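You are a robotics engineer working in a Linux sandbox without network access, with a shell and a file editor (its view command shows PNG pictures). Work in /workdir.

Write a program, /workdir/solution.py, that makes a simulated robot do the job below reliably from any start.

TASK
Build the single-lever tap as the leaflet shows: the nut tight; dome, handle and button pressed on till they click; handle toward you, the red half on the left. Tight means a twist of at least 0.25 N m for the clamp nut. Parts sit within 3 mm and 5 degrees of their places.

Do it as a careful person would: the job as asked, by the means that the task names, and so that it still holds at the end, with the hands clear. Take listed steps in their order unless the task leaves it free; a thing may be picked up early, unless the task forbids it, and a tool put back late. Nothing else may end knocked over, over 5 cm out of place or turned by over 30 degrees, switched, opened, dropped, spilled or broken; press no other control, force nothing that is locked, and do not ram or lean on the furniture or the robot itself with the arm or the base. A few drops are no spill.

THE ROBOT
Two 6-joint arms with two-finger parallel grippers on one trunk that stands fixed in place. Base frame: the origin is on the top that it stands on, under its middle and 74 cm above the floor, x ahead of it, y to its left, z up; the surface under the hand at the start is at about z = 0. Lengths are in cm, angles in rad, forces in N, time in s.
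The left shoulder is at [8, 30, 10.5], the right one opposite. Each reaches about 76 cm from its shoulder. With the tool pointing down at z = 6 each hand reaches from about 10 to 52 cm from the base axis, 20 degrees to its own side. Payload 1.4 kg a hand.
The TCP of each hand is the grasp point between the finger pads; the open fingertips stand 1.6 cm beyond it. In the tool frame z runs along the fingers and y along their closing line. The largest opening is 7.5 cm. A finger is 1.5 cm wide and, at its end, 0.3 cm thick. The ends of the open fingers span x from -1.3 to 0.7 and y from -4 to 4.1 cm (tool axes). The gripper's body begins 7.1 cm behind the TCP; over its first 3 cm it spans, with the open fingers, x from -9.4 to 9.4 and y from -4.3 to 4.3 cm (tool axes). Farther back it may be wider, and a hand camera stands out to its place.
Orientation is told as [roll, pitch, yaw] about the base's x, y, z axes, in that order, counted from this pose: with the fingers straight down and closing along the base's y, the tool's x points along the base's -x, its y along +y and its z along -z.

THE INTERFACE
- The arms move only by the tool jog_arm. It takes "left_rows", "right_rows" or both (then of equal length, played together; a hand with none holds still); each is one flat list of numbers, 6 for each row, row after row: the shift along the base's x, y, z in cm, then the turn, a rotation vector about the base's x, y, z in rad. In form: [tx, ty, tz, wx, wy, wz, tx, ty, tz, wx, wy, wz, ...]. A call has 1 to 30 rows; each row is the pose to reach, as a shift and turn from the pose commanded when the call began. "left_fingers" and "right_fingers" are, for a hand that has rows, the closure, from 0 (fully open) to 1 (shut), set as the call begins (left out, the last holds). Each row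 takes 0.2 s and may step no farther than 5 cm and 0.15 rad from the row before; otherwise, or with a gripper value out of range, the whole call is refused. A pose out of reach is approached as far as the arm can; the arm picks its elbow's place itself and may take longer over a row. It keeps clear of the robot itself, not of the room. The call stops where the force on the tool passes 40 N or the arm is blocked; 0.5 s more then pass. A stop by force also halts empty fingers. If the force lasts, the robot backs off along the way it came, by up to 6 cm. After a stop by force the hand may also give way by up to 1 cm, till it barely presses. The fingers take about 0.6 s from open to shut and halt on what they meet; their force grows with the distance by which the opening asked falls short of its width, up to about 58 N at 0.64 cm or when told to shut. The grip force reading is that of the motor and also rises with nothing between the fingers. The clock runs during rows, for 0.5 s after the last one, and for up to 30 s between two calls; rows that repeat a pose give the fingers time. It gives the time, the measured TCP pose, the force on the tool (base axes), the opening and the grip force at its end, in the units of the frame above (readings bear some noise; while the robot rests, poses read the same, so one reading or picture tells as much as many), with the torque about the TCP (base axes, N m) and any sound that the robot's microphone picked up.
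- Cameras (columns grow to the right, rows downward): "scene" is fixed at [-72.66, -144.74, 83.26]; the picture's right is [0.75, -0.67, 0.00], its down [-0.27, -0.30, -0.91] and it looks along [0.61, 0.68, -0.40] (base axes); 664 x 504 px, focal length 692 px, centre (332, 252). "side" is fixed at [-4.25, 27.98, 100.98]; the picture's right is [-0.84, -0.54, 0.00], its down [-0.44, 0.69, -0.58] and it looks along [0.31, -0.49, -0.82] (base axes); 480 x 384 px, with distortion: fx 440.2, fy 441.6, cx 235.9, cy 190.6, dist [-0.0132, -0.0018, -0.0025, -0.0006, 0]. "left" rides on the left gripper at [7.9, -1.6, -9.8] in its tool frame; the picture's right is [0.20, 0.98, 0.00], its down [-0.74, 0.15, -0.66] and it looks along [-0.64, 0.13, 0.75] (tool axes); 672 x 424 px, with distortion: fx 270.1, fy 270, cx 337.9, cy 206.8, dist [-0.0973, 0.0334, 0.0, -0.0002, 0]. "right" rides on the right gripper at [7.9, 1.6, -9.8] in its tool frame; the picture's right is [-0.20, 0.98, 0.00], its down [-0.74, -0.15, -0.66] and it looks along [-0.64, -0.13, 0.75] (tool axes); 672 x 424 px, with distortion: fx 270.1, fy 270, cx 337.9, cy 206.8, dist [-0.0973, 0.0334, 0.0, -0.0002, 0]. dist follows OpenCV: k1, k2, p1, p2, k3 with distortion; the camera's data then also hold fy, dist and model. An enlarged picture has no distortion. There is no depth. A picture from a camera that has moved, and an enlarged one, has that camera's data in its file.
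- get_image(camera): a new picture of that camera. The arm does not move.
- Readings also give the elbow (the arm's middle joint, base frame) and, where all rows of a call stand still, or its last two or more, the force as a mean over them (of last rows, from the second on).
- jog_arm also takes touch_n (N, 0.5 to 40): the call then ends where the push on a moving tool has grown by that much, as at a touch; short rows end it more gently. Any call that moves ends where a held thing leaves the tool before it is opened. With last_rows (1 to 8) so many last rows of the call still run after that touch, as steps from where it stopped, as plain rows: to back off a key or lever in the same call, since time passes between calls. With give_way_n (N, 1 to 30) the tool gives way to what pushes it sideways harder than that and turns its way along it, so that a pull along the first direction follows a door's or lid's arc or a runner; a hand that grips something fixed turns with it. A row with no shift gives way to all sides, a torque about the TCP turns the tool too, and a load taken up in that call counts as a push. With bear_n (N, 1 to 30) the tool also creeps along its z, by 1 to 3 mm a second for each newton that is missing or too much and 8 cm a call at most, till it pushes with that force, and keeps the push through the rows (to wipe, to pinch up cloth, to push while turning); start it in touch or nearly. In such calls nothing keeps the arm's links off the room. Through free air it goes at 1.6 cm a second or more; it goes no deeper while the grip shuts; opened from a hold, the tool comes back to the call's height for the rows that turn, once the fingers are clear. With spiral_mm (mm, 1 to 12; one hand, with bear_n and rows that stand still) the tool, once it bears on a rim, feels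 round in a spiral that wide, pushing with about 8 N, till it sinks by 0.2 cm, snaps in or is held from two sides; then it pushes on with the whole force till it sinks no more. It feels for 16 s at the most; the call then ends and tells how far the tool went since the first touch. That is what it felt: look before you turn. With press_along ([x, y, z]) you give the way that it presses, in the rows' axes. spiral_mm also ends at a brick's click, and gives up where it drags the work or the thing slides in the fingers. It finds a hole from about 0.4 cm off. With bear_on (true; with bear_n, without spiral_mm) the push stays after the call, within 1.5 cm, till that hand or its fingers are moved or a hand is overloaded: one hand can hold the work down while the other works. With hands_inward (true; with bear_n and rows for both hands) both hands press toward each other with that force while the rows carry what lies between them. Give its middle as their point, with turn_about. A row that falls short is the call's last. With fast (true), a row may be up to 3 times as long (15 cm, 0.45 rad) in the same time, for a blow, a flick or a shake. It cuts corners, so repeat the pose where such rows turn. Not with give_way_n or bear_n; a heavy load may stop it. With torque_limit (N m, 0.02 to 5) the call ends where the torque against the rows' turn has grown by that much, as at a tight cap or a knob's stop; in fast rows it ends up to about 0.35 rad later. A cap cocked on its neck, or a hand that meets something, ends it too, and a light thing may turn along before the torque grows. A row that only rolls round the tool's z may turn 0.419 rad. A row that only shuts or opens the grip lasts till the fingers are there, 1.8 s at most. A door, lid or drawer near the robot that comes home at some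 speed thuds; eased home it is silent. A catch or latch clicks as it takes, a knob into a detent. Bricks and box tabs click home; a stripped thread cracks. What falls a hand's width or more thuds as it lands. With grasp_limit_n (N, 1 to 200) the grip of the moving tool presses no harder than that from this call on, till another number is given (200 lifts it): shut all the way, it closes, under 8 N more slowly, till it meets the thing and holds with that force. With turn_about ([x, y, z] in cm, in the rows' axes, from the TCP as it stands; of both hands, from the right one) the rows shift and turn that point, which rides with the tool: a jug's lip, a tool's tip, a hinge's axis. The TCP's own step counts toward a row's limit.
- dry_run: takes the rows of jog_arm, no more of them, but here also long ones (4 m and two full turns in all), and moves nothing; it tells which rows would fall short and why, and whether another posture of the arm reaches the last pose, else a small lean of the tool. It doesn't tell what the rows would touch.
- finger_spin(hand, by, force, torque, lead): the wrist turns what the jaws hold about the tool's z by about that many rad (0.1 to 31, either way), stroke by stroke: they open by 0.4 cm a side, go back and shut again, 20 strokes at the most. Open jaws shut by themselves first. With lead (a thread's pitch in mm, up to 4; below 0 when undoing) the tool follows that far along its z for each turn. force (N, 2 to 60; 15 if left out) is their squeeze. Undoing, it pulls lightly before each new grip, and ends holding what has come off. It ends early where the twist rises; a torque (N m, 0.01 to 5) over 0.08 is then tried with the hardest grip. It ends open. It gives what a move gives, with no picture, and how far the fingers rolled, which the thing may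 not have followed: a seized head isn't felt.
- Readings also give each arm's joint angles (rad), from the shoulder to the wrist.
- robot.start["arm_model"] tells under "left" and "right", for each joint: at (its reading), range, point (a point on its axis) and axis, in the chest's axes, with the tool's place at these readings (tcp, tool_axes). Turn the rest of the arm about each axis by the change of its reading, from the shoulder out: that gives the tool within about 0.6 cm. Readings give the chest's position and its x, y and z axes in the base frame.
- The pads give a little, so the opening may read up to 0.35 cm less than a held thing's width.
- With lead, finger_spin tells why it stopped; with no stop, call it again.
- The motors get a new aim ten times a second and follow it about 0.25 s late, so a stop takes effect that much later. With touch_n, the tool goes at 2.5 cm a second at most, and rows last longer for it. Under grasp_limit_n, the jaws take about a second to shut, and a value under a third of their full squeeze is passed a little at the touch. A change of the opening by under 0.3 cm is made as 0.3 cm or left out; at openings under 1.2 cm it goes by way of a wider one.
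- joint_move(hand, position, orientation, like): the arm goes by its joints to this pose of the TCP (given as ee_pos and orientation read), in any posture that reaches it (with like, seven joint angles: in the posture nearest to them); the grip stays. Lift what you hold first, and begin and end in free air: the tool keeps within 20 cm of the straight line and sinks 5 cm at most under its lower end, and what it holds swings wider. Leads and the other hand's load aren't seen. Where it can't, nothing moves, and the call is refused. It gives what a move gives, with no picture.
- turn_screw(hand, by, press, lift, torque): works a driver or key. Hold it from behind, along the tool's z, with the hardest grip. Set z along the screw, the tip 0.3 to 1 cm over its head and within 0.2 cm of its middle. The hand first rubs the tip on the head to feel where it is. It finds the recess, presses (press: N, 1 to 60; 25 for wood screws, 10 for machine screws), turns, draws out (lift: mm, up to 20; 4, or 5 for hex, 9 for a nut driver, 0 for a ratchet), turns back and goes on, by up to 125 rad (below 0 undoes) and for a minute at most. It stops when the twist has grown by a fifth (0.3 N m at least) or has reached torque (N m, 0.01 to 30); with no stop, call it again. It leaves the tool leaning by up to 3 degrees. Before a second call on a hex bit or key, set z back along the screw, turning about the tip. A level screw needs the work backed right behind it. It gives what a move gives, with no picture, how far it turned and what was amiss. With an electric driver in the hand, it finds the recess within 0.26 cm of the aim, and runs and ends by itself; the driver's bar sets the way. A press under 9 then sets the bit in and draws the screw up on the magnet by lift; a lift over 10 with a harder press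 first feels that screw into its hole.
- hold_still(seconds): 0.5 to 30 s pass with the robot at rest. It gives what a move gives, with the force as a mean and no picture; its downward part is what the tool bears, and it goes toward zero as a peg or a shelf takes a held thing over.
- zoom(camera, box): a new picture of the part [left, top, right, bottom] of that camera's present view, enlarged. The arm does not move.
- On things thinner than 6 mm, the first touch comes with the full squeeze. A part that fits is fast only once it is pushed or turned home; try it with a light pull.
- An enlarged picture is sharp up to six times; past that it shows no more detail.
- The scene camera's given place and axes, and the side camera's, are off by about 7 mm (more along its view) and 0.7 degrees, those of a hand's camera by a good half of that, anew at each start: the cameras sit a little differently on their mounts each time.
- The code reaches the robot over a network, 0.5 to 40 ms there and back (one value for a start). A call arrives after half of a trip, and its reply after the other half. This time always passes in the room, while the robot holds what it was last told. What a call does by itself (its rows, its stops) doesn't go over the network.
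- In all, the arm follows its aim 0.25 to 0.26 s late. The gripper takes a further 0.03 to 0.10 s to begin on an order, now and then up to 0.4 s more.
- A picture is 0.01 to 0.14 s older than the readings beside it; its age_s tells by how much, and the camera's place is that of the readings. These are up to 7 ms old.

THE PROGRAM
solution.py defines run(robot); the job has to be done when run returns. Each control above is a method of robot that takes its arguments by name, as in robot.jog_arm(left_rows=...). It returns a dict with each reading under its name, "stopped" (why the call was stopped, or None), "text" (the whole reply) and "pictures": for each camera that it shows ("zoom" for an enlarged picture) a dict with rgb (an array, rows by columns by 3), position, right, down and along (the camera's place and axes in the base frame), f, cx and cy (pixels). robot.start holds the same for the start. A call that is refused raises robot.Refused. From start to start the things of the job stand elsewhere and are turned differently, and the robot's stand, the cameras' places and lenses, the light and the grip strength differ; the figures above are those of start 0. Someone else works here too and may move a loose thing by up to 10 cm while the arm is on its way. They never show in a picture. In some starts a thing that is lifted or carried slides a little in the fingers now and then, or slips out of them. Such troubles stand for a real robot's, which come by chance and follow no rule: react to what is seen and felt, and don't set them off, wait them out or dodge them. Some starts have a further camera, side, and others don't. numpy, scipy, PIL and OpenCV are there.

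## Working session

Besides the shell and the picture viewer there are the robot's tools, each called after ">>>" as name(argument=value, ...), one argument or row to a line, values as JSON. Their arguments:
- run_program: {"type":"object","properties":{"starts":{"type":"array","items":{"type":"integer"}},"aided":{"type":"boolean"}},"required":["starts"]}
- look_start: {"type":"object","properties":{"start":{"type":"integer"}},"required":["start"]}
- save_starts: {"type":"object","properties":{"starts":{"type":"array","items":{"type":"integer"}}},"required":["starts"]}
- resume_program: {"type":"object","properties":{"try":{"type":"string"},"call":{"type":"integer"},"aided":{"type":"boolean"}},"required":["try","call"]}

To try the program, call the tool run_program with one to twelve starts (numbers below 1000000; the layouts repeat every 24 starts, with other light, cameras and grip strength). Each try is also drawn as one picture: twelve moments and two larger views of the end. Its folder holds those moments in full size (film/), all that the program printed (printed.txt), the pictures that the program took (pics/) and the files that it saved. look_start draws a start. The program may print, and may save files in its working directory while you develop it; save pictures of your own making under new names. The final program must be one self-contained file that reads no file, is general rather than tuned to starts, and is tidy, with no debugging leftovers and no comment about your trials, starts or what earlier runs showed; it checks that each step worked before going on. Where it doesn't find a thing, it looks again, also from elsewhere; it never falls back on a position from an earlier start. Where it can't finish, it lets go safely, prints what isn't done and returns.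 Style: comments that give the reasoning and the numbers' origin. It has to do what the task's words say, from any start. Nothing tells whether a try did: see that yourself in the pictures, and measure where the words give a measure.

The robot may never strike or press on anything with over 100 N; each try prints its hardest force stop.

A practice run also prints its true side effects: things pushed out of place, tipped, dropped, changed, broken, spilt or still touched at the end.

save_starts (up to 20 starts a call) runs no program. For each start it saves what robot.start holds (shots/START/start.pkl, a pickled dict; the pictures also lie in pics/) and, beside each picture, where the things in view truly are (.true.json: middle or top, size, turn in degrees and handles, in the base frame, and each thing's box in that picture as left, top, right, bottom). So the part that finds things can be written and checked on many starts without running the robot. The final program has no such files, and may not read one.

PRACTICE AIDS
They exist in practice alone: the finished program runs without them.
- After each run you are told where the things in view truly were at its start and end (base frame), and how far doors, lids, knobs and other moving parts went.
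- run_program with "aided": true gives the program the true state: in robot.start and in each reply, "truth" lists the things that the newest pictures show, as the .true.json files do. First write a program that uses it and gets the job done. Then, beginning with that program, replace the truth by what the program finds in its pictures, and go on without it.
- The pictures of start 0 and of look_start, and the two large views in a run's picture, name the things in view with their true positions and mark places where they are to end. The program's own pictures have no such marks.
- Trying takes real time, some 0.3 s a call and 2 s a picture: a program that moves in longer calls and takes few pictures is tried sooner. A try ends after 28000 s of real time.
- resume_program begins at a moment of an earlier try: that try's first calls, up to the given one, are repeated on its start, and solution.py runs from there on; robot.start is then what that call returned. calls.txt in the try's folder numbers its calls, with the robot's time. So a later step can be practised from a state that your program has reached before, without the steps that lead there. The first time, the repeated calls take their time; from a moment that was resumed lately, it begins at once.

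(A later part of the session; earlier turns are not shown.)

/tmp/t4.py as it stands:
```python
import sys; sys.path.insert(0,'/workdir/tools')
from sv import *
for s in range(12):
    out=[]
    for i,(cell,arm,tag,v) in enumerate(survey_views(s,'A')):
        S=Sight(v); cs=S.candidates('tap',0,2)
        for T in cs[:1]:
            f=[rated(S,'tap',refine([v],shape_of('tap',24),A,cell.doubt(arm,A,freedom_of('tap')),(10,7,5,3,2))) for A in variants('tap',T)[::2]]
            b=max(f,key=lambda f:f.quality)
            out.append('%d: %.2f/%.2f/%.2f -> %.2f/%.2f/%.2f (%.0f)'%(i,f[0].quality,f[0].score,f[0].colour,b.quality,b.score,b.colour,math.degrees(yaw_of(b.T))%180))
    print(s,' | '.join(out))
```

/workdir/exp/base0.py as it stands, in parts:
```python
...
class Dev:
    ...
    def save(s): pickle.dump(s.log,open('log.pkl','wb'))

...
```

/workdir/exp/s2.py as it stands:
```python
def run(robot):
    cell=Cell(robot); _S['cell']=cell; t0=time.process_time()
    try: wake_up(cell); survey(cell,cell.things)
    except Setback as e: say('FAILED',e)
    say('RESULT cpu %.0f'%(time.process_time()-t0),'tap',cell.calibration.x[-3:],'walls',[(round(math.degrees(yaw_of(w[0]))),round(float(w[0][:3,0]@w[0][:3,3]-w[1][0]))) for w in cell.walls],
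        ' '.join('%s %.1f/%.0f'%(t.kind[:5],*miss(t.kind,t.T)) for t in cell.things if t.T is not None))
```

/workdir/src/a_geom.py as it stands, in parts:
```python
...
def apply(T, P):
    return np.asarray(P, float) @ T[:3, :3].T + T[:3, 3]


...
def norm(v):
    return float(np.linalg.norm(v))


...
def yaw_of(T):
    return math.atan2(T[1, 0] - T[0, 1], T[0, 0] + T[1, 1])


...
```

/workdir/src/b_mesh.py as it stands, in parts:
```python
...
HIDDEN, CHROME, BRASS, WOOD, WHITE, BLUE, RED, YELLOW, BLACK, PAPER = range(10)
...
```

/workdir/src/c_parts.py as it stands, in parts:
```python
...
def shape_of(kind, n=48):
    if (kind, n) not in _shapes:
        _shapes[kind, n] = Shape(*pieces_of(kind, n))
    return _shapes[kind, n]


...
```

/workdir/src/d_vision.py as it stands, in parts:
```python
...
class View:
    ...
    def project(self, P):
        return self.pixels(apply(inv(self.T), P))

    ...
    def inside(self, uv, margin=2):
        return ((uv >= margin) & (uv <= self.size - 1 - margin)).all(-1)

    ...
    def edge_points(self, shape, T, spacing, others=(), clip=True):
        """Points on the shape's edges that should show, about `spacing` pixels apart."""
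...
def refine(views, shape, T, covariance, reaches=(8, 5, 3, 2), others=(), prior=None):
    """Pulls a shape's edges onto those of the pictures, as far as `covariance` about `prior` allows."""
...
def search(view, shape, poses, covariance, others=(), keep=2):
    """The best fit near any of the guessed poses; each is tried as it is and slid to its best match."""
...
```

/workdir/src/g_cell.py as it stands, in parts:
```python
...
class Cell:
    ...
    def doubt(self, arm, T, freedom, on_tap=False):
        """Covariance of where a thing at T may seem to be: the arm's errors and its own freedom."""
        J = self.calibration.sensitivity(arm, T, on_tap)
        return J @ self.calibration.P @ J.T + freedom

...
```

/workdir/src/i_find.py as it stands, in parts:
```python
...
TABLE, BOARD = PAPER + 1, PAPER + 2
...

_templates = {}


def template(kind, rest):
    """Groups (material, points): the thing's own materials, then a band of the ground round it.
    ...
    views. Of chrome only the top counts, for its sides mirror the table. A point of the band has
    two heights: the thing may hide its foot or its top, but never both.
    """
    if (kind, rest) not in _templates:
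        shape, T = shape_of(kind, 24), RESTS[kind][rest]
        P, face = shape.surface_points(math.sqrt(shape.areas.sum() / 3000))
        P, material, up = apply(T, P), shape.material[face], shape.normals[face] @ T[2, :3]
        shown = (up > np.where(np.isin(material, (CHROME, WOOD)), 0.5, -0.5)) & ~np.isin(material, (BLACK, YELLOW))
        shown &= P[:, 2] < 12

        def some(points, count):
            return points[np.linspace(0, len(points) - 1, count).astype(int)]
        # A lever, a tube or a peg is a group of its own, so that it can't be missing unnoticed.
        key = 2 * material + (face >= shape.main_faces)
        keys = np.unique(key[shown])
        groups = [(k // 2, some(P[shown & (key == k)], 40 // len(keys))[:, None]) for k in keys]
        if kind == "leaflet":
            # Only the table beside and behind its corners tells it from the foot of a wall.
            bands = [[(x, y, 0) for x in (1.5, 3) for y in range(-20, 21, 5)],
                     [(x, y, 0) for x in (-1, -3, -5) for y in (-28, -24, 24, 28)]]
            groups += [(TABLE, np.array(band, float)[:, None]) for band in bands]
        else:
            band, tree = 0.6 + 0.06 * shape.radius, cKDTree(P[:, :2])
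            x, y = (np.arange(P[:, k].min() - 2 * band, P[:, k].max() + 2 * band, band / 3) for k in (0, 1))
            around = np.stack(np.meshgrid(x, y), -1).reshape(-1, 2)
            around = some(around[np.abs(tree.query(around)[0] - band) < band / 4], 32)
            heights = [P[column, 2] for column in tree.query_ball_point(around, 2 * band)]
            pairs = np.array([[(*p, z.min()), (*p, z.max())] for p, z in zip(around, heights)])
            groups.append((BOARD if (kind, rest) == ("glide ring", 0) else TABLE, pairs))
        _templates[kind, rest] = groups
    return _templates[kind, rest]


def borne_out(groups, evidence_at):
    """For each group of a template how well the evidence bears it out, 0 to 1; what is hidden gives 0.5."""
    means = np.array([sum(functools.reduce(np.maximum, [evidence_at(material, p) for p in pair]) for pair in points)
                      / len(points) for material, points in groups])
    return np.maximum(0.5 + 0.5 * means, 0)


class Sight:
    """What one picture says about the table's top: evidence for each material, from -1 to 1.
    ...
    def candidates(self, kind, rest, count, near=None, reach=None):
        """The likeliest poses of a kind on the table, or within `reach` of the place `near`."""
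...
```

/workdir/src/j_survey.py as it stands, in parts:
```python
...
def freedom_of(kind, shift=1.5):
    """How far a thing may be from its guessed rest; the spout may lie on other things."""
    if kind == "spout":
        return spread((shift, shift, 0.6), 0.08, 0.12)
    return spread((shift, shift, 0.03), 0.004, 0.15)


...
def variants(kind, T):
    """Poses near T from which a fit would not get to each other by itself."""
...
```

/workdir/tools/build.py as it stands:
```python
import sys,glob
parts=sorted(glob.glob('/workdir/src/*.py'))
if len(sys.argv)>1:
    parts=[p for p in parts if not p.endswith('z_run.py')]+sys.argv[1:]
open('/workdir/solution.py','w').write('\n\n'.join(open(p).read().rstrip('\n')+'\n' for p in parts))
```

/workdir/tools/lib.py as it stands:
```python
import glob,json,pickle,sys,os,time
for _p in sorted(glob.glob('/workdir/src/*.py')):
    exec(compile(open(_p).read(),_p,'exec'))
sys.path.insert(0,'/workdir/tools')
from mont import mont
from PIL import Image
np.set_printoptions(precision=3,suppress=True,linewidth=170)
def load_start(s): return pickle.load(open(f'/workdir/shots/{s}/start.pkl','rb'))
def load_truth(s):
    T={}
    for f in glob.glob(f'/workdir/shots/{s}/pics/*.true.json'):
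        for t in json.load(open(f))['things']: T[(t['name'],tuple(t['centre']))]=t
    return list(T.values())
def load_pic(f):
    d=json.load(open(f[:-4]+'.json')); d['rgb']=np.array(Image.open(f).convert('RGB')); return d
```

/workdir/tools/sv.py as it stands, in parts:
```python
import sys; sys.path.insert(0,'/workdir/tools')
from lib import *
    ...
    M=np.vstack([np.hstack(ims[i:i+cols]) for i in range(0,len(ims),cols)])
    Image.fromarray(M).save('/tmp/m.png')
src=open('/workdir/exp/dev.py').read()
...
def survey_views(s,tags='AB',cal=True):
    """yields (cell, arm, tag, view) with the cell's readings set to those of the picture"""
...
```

```bash
cd /workdir; cat > /tmp/t5.py <<'EOF'
import sys; sys.path.insert(0,'/workdir/tools')
from sv import *
ims=[]
for s,idx in ((1,1),(4,1),(8,0),(2,1),(3,4),(9,0)):
    for i,(cell,arm,tag,v) in enumerate(survey_views(s,'A')):
        if i!=idx: continue
        S=Sight(v); T=S.candidates('tap',0,2)[0]; im=v.rgb.copy()
        f=refine([v],shape_of('tap',24),T,cell.doubt(arm,T,freedom_of('tap')),(10,7,5,3,2))
        c=v.project(apply(T,(0,0,4))).astype(int); 
        K=3; im=cv2.resize(im,None,fx=K,fy=K,interpolation=cv2.INTER_CUBIC)
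        for A,col in ((T,(255,0,255)),(f.T,(0,255,0))):
            for u,w in v.edge_points(shape_of('tap',24),A,2)['uv']: cv2.circle(im,(int((u+.5)*K),int((w+.5)*K)),1,col,-1)
        im=cv2.copyMakeBorder(im,300,300,300,300,0); c=c*K+300
        ims.append(im[c[1]-240:c[1]+240,c[0]-260:c[0]+260])
Image.fromarray(np.vstack([np.hstack(ims[:3]),np.hstack(ims[3:])])).save('/tmp/m.png')
for m,p in template('tap',0): print(m,p.shape,p[:4].round(1).tolist())
EOF
python /tmp/t5.py
```

```text
2 (20, 1, 3) [[[2.0, 0.5, 2.7]], [[-0.5, 2.0, 2.9]], [[-2.1, -0.3, 2.2]], [[0.1, -2.1, 3.6]]]
3 (20, 1, 3) [[[-3.1, -6.9, 1.8]], [[1.7, -6.6, 1.8]], [[3.5, -6.1, 1.8]], [[-3.5, -5.6, 1.8]]]
10 (32, 2, 3) [[[-5.9, -8.2, 0.0], [-5.9, -8.2, 1.8]], [[-3.5, -8.2, 0.0], [-3.5, -8.2, 1.8]], [[-0.7, -8.2, 0.0], [-0.7, -8.2, 1.8]], [[1.8, -8.2, 0.0], [1.8, -8.2, 1.8]]]
```

View /tmp/m.png

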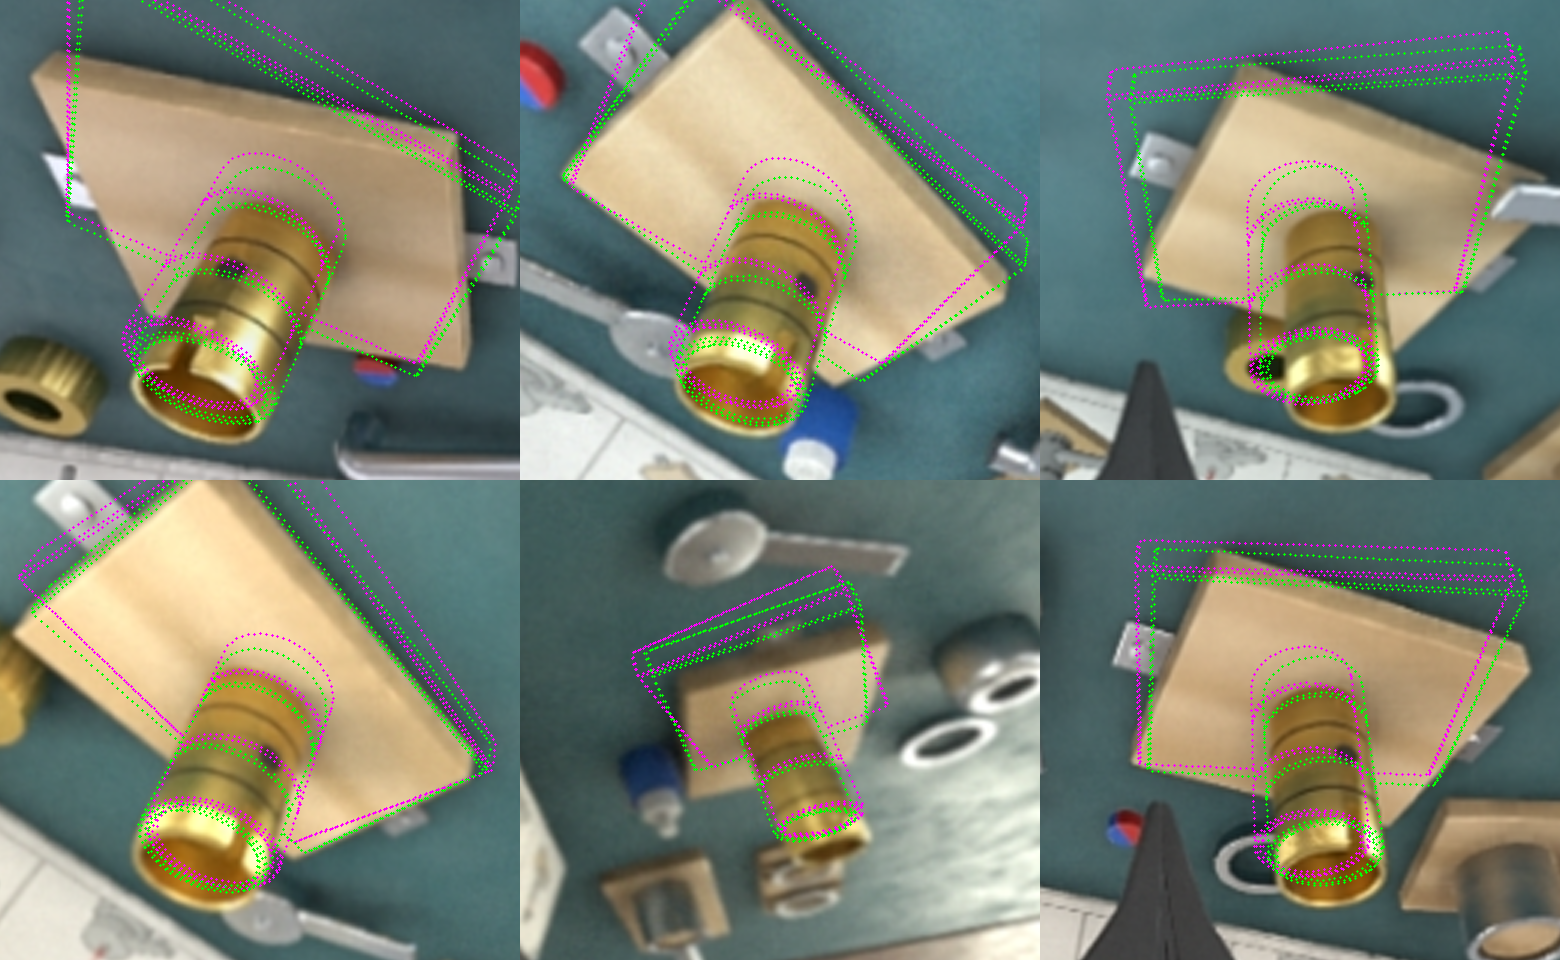

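```bash
cd /workdir; cat > /tmp/t6.py <<'EOF'
import sys; sys.path.insert(0,'/workdir/tools')
from sv import *
ims=[]
for s,idx in ((1,1),(4,1),(8,0),(2,1),(9,0)):
    for i,(cell,arm,tag,v) in enumerate(survey_views(s,'A')):
        if i!=idx: continue
        S=Sight(v); T=S.candidates('tap',0,2)[0]
        f=search(v,shape_of('tap',24),variants('tap',T),cell.doubt(arm,T,freedom_of('tap')),keep=3)
        for A in (T,f.T):
            def ev(m,p):
                uv=v.project(apply(A,p)); return S.evidence[m][round(uv[1]),round(uv[0])] if v.inside(uv,0) else 0.
            print(s,A[:2,3],round(math.degrees(yaw_of(A))),borne_out(template('tap',0),ev),round(f.score,2))
        E=S.evidence; ims.append(np.stack([E[WOOD],E[BRASS],E[TABLE]],-1)*127+128)
Image.fromarray(np.vstack([np.hstack(ims[:2]),np.hstack(ims[2:4])]).astype(np.uint8)).save('/tmp/m.png')
print(template('tap',0)[1][1][:,0].round(1).tolist());print(template('tap',0)[0][1][:,0].round(1).tolist())
EOF
python /tmp/t6.py
```

```text
1 [34.711 15.654] 158 [0.75  0.87  0.812] 0.92
1 [37.06  15.078] -179 [0.763 0.705 0.875] 0.92
4 [34.597 20.068] 150 [0.767 0.85  0.877] 0.87
4 [36.557 19.818] -44 [0.872 0.567 0.805] 0.87
8 [32.218 21.008] 165 [0.85  0.85  0.875] 0.92
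8 [35.728 21.667] -43 [0.954 0.563 0.729] 0.92
2 [33.651 19.864] 128 [0.775 0.9   0.796] 0.88
2 [35.537 18.802] 133 [0.901 0.608 0.916] 0.88
9 [34.425 20.179] 158 [0.75  0.9   0.812] 0.93
9 [36.597 20.307] -40 [0.913 0.6   0.726] 0.93
[[-3.1, -6.9, 1.8], [1.7, -6.6, 1.8], [3.5, -6.1, 1.8], [-3.5, -5.6, 1.8], [0.2, -2.1, 1.8], [0.7, -1.6, 1.8], [0.9, 1.0, 1.8], [0.5, -0.4, 1.8], [3.1, 1.2, 1.8], [2.7, 2.6, 1.8], [1.9, 3.0, 1.8], [0.8, 2.5, 1.8], [-2.4, 5.9, 1.8], [-4.0, 5.4, 1.8], [2.3, 4.9, 1.8], [-3.5, 0.8, 1.8], [-0.7, -0.7, 1.8], [-0.4, 0.4, 1.8], [-5.4, 2.8, 1.8], [-4.9, -6.3, 1.8]]
[[2.0, 0.5, 2.7], [-0.5, 2.0, 2.9], [-2.1, -0.3, 2.2], [0.1, -2.1, 3.6], [2.1, 0.3, 5.6], [1.0, 1.9, 4.5], [-1.4, 1.5, 6.6], [-2.0, -0.4, 6.9], [-0.8, -1.9, 5.7], [1.1, -1.8, 4.6], [2.1, 0.2, 9.7], [0.5, 2.0, 8.7], [-2.0, 0.7, 7.8], [-1.6, -1.4, 8.0], [0.7, -1.9, 9.8], [-2.0, -0.6, 10.3], [1.0, 1.5, 9.9], [-1.6, 0.7, 8.4], [-0.8, -1.6, 9.2], [1.8, -0.1, 10.0]]
```

```bash
cd /workdir; python - <<'EOF'
s=open('src/i_find.py').read()
s=s.replace('''_templates = {}


def template(kind, rest):''','''def spread_out(points, count):
    """`count` of the points, each taken as far as may be from those before it."""
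    chosen, far = [], np.full(len(points), np.inf)
    for _ in range(count):
        chosen.append(points[far.argmax()])
        far = np.minimum(far, np.linalg.norm(points - chosen[-1], axis=1))
    return np.array(chosen)


_templates = {}


def template(kind, rest):''')
s=s.replace('''        shown &= P[:, 2] < 12

        def some(points, count):
            return points[np.linspace(0, len(points) - 1, count).astype(int)]
''','''        tree = cKDTree(P[:, :2])
        # Of a board, only what lies well within its rim and clear of what stands on it.
        covered = np.array([np.ptp(P[column, 2]) > 0.3 for column in tree.query_ball_point(P[:, :2], 0.35)])
        shown &= (P[:, 2] < 12) & ~(covered & (material == WOOD) & (kind != "ribbed board"))
''')
s=s.replace("some(P[shown & (key == k)], 40 // len(keys))","spread_out(P[shown & (key == k)], 40 // len(keys))")
s=s.replace("band, tree = 0.6 + 0.06 * shape.radius, cKDTree(P[:, :2])","band = 0.6 + 0.06 * shape.radius")
s=s.replace("around = some(around[","around = spread_out(around[")
open('src/i_find.py','w').write(s)
EOF
python /tmp/t6.py; python /tmp/t4.py
```

```text
1 [36.111 15.654] 172 [0.818 0.85  0.81 ] 0.92
1 [37.06  15.075] -179 [0.89 0.76 0.75] 0.92
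4 [35.997 20.068] 142 [0.695 0.8   0.838] 0.87
4 [36.554 19.817] 136 [0.877 0.764 0.797] 0.87
8 [35.018 21.008] 60 [0.753 0.769 0.647] 0.91
8 [35.742 21.67 ] 137 [0.923 0.7   0.781] 0.91
2 [34.351 19.164] 135 [0.773 0.787 0.858] 0.88
2 [35.537 18.804] 133 [0.949 0.693 0.812] 0.88
9 [36.525 20.879] 142 [0.754 0.8   0.818] 0.93
9 [36.603 20.309] 140 [0.884 0.75  0.797] 0.93
[[2.6, -5.5, 1.8], [-4.6, 6.3, 1.8], [4.3, 4.7, 1.8], [-4.8, -3.9, 1.8], [4.0, -0.7, 1.8], [-5.0, 1.4, 1.8], [-1.1, 5.6, 1.8], [-4.6, -1.2, 1.8], [2.3, 6.4, 1.8], [4.0, 2.2, 1.8], [-2.6, -3.6, 1.8], [4.7, -5.9, 1.8], [-4.3, 3.5, 1.8], [4.1, -2.2, 1.8], [-3.7, -2.3, 1.8], [-4.1, 0.5, 1.8], [-4.0, -4.7, 1.8], [-3.8, 4.5, 1.8], [-4.5, 5.3, 1.8], [4.4, 0.0, 1.8]]
[[2.0, 0.5, 2.7], [-2.0, -0.6, 10.3], [-1.8, -1.1, 5.4], [1.9, 0.8, 7.7], [-2.0, 0.7, 1.9], [-0.3, 2.1, 4.8], [-0.0, -2.1, 2.1], [1.1, -1.8, 10.2], [1.3, -1.6, 5.1], [-1.1, 1.8, 7.9], [0.6, 1.9, 10.3], [-0.9, -1.9, 8.0], [0.1, 2.1, 2.3], [1.9, 0.8, 5.1], [1.2, -1.7, 7.8], [-2.1, -0.2, 7.3], [2.1, 0.3, 10.1], [-1.7, -1.2, 3.0], [-1.9, 0.8, 4.2], [-1.4, 1.6, 10.2]]
0 0: 0.41/0.57/0.63 -> 0.42/0.62/0.61 (84) | 1: 0.04/0.27/0.46 -> 0.05/0.33/0.49 (153) | 2: 0.00/0.06/0.48 -> 0.01/0.12/0.50 (173) | 4: 0.18/0.34/0.61 -> 0.18/0.34/0.61 (18) | 5: 0.56/0.57/0.75 -> 0.56/0.57/0.75 (7) | 6: 0.85/0.86/0.76 -> 0.85/0.86/0.76 (1) | 7: 0.21/0.56/0.65 -> 0.21/0.56/0.65 (5)
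1 0: 0.83/0.89/0.72 -> 0.83/0.89/0.72 (0) | 1: 0.91/0.92/0.77 -> 0.91/0.92/0.77 (1) | 2: 0.04/0.14/0.54 -> 0.06/0.22/0.52 (28) | 3: 0.06/0.48/0.53 -> 0.06/0.48/0.53 (168) | 5: 0.04/0.47/0.53 -> 0.04/0.47/0.53 (90) | 6: 0.84/0.87/0.77 -> 0.84/0.87/0.77 (179) | 7: 0.24/0.65/0.58 -> 0.25/0.68/0.60 (178)
2 0: 0.88/0.89/0.78 -> 0.88/0.89/0.78 (132) | 1: 0.83/0.86/0.74 -> 0.83/0.86/0.74 (133) | 2: 0.01/0.21/0.52 -> 0.09/0.91/0.55 (132) | 3: 0.09/0.43/0.50 -> 0.09/0.43/0.50 (143) | 4: 0.01/0.18/0.52 -> 0.02/0.45/0.41 (47) | 5: 0.84/0.87/0.86 -> 0.84/0.87/0.86 (140) | 6: 0.13/0.41/0.55 -> 0.13/0.41/0.55 (4)
3 0: 0.60/0.62/0.76 -> 0.60/0.62/0.76 (133) | 1: 0.82/0.86/0.77 -> 0.82/0.86/0.77 (134) | 2: 0.06/0.82/0.54 -> 0.06/0.82/0.54 (43) | 3: 0.04/0.49/0.53 -> 0.04/0.49/0.53 (144) | 4: 0.84/0.85/0.80 -> 0.84/0.85/0.80 (133) | 5: 0.16/0.53/0.53 -> 0.16/0.53/0.53 (179)
4 0: 0.91/0.92/0.76 -> 0.91/0.92/0.76 (135) | 1: 0.86/0.87/0.79 -> 0.86/0.87/0.79 (136) | 2: 0.15/0.54/0.53 -> 0.15/0.54/0.53 (153) | 3: 0.00/0.04/0.53 -> 0.01/0.08/0.50 (2) | 4: 0.03/0.36/0.49 -> 0.05/0.62/0.49 (69) | 5: 0.70/0.72/0.75 -> 0.70/0.72/0.75 (136) | 6: 0.07/0.22/0.50 -> 0.10/0.26/0.50 (82)
5 0: 0.84/0.87/0.82 -> 0.84/0.87/0.82 (178) | 1: 0.12/0.50/0.58 -> 0.17/0.67/0.63 (88) | 2: 0.05/0.43/0.49 -> 0.08/0.37/0.49 (159) | 3: 0.00/0.06/0.51 -> 0.01/0.08/0.49 (0) | 4: 0.01/0.10/0.53 -> 0.01/0.10/0.53 (60) | 5: 0.90/0.91/0.88 -> 0.90/0.91/0.88 (178) | 6: 0.88/0.89/0.81 -> 0.88/0.89/0.81 (178) | 7: 0.83/0.86/0.86 -> 0.83/0.86/0.86 (178)
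6 0: 0.88/0.88/0.81 -> 0.88/0.88/0.81 (2) | 1: 0.88/0.88/0.80 -> 0.88/0.88/0.80 (3) | 2: 0.72/0.91/0.66 -> 0.72/0.91/0.66 (3) | 3: 0.01/0.05/0.54 -> 0.02/0.13/0.45 (22) | 5: 0.01/0.12/0.42 -> 0.03/0.23/0.48 (160) | 6: 0.94/0.96/0.80 -> 0.94/0.96/0.80 (1) | 7: 0.15/0.73/0.53 -> 0.15/0.73/0.53 (178)
7 0: 0.84/0.86/0.87 -> 0.84/0.86/0.87 (49) | 1: 0.05/0.60/0.55 -> 0.05/0.60/0.55 (136) | 2: 0.81/0.85/0.88 -> 0.81/0.85/0.88 (47) | 3: 0.61/0.63/0.83 -> 0.61/0.63/0.83 (47) | 4: 0.81/0.86/0.78 -> 0.81/0.86/0.78 (47)
8 0: 0.44/0.56/0.66 -> 0.70/0.71/0.79 (131) | 1: 0.84/0.87/0.76 -> 0.84/0.87/0.76 (138) | 2: 0.07/0.43/0.59 -> 0.07/0.43/0.59 (42) | 3: -0.00/0.00/0.53 -> 0.00/0.00/0.49 (60) | 4: 0.00/0.03/0.53 -> 0.01/0.07/0.49 (69) | 5: 0.87/0.90/0.75 -> 0.87/0.90/0.75 (136) | 6: 0.09/0.40/0.53 -> 0.10/0.52/0.50 (78)
9 0: 0.93/0.93/0.78 -> 0.93/0.93/0.78 (140) | 1: 0.87/0.87/0.78 -> 0.87/0.87/0.78 (140) | 2: 0.27/0.70/0.60 -> 0.46/0.95/0.66 (140) | 3: 0.01/0.30/0.53 -> 0.01/0.16/0.51 (146) | 4: 0.03/0.60/0.53 -> 0.04/0.61/0.49 (154) | 5: 0.38/0.40/0.73 -> 0.38/0.40/0.73 (141) | 6: 0.17/0.65/0.56 -> 0.17/0.65/0.56 (151)
10 0: 0.31/0.51/0.59 -> 0.32/0.51/0.59 (157) | 1: 0.20/0.40/0.58 -> 0.24/0.58/0.53 (163) | 2: 0.02/0.23/0.49 -> 0.02/0.23/0.48 (157) | 3: 0.00/0.08/0.53 -> 0.00/0.08/0.53 (122) | 4: 0.07/0.33/0.54 -> 0.07/0.33/0.54 (175) | 5: 0.85/0.87/0.87 -> 0.85/0.87/0.87 (180) | 6: 0.91/0.93/0.80 -> 0.91/0.93/0.80 (179) | 7: 0.87/0.90/0.86 -> 0.87/0.90/0.86 (179)
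11 0: 0.61/0.85/0.63 -> 0.61/0.85/0.63 (180) | 1: 0.03/0.29/0.54 -> 0.04/0.38/0.49 (126) | 2: 0.01/0.17/0.54 -> 0.01/0.15/0.51 (36) | 4: 0.06/0.75/0.56 -> 0.06/0.75/0.56 (179) | 5: 0.75/0.79/0.80 -> 0.75/0.79/0.80 (179) | 6: 0.50/0.94/0.60 -> 0.50/0.94/0.60 (179) | 7: 0.82/0.89/0.73 -> 0.82/0.89/0.73 (179)
```

```bash
cd /workdir; python - <<'EOF'
s=open('src/i_find.py').read()
s=s.replace('''        # Of a board, only what lies well within its rim and clear of what stands on it.
        covered = np.array([np.ptp(P[column, 2]) > 0.3 for column in tree.query_ball_point(P[:, :2], 0.35)])
        shown &= (P[:, 2] < 12) & ~(covered & (material == WOOD) & (kind != "ribbed board"))
''','''        # Of a board, only what is clear of the things that stand on it.
        covered = np.array([P[column, 2].max() for column in tree.query_ball_point(P[:, :2], 0.35)]) > P[:, 2] + 0.3
        shown &= (P[:, 2] < 12) & ~(covered & (material == WOOD))
''')
open('src/i_find.py','w').write(s)
EOF
python /tmp/t4.py | cut -c1-330; python tools/build.py exp/dev.py exp/s2.py
```

```text
0 0: 0.37/0.55/0.60 -> 0.39/0.56/0.62 (161) | 1: 0.06/0.36/0.48 -> 0.06/0.36/0.48 (142) | 4: 0.18/0.34/0.61 -> 0.18/0.34/0.61 (18) | 5: 0.85/0.88/0.74 -> 0.85/0.88/0.74 (1) | 6: 0.85/0.86/0.75 -> 0.85/0.86/0.75 (1) | 7: 0.34/0.77/0.64 -> 0.34/0.77/0.64 (1)
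1 0: 0.84/0.90/0.72 -> 0.84/0.90/0.72 (0) | 1: 0.91/0.92/0.78 -> 0.91/0.92/0.78 (1) | 2: 0.05/0.18/0.52 -> 0.05/0.21/0.51 (77) | 3: 0.07/0.50/0.50 -> 0.08/0.40/0.52 (9) | 5: 0.01/0.13/0.51 -> 0.02/0.20/0.53 (100) | 6: 0.78/0.88/0.71 -> 0.78/0.88/0.71 (179) | 7: 0.22/0.63/0.57 -> 0.22/0.63/0.57 (86)
2 0: 0.88/0.88/0.76 -> 0.88/0.88/0.76 (132) | 1: 0.87/0.88/0.76 -> 0.87/0.88/0.76 (133) | 2: 0.01/0.23/0.53 -> 0.04/0.62/0.48 (42) | 3: 0.06/0.42/0.46 -> 0.08/0.45/0.47 (167) | 5: 0.72/0.84/0.69 -> 0.72/0.84/0.69 (140) | 6: 0.05/0.18/0.53 -> 0.10/0.40/0.48 (5)
3 0: 0.28/0.35/0.67 -> 0.28/0.35/0.67 (147) | 1: 0.42/0.53/0.66 -> 0.84/0.87/0.78 (134) | 2: 0.04/0.65/0.51 -> 0.04/0.65/0.51 (42) | 3: 0.03/0.47/0.53 -> 0.04/0.54/0.52 (156) | 4: 0.39/0.58/0.61 -> 0.64/0.84/0.65 (133) | 5: 0.16/0.50/0.52 -> 0.16/0.50/0.52 (179)
4 0: 0.92/0.93/0.77 -> 0.92/0.93/0.77 (135) | 1: 0.86/0.87/0.80 -> 0.86/0.87/0.80 (136) | 2: 0.10/0.39/0.54 -> 0.11/0.35/0.53 (56) | 3: 0.00/0.04/0.53 -> 0.01/0.10/0.49 (180) | 5: 0.66/0.72/0.73 -> 0.66/0.72/0.73 (136) | 6: 0.05/0.20/0.47 -> 0.07/0.20/0.50 (134)
5 0: 0.68/0.87/0.67 -> 0.68/0.87/0.67 (178) | 1: 0.12/0.48/0.57 -> 0.12/0.48/0.57 (89) | 2: 0.08/0.32/0.52 -> 0.08/0.32/0.52 (162) | 3: 0.00/0.06/0.48 -> 0.00/0.09/0.46 (29) | 4: 0.01/0.05/0.50 -> 0.02/0.11/0.48 (75) | 5: 0.85/0.92/0.72 -> 0.85/0.92/0.72 (178) | 6: 0.78/0.87/0.71 -> 0.78/0.87/0.71 (178) | 7: 0.75/0.87/0.71 -> 0.
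6 0: 0.88/0.88/0.80 -> 0.88/0.88/0.80 (2) | 1: 0.88/0.88/0.78 -> 0.88/0.88/0.78 (3) | 2: 0.67/0.91/0.63 -> 0.67/0.91/0.63 (3) | 3: 0.01/0.06/0.51 -> 0.02/0.10/0.49 (0) | 6: 0.92/0.96/0.74 -> 0.92/0.96/0.74 (1) | 7: 0.12/0.69/0.49 -> 0.14/0.75/0.52 (95)
7 0: 0.65/0.85/0.67 -> 0.65/0.85/0.67 (49) | 1: 0.05/0.60/0.51 -> 0.05/0.60/0.51 (136) | 2: 0.74/0.87/0.70 -> 0.74/0.87/0.70 (47) | 3: 0.34/0.51/0.61 -> 0.34/0.51/0.61 (49) | 4: 0.65/0.88/0.65 -> 0.65/0.88/0.65 (47)
8 0: 0.42/0.53/0.66 -> 0.75/0.91/0.68 (137) | 1: 0.36/0.43/0.69 -> 0.36/0.43/0.69 (141) | 2: 0.02/0.41/0.49 -> 0.10/0.71/0.56 (136) | 3: -0.00/0.00/0.51 -> 0.00/0.00/0.49 (90) | 5: 0.51/0.61/0.68 -> 0.78/0.88/0.71 (136) | 6: 0.20/0.57/0.52 -> 0.20/0.57/0.52 (180)
9 0: 0.93/0.93/0.79 -> 0.93/0.93/0.79 (140) | 1: 0.87/0.87/0.80 -> 0.87/0.87/0.80 (140) | 2: 0.39/0.94/0.62 -> 0.39/0.94/0.62 (140) | 3: 0.01/0.26/0.51 -> 0.01/0.19/0.47 (89) | 4: 0.00/0.00/0.53 -> 0.01/0.21/0.49 (156) | 5: 0.41/0.54/0.64 -> 0.42/0.61/0.62 (43) | 6: 0.10/0.48/0.52 -> 0.10/0.48/0.53 (148)
10 0: 0.30/0.51/0.58 -> 0.30/0.51/0.58 (9) | 1: 0.17/0.41/0.55 -> 0.26/0.57/0.55 (164) | 3: 0.01/0.21/0.51 -> 0.01/0.21/0.51 (112) | 4: 0.05/0.25/0.51 -> 0.05/0.34/0.46 (175) | 5: 0.66/0.87/0.65 -> 0.66/0.87/0.65 (180) | 6: 0.77/0.93/0.68 -> 0.77/0.93/0.68 (179) | 7: 0.86/0.90/0.74 -> 0.86/0.90/0.74 (179)
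11 0: 0.57/0.85/0.61 -> 0.57/0.85/0.61 (180) | 1: 0.00/0.03/0.52 -> 0.01/0.05/0.48 (105) | 2: 0.01/0.21/0.52 -> 0.01/0.21/0.52 (41) | 4: 0.05/0.76/0.54 -> 0.05/0.76/0.54 (180) | 5: 0.77/0.81/0.79 -> 0.77/0.81/0.79 (179) | 6: 0.49/0.94/0.59 -> 0.49/0.94/0.59 (179) | 7: 0.84/0.89/0.76 -> 0.84/0.89/0.76 (179)
```

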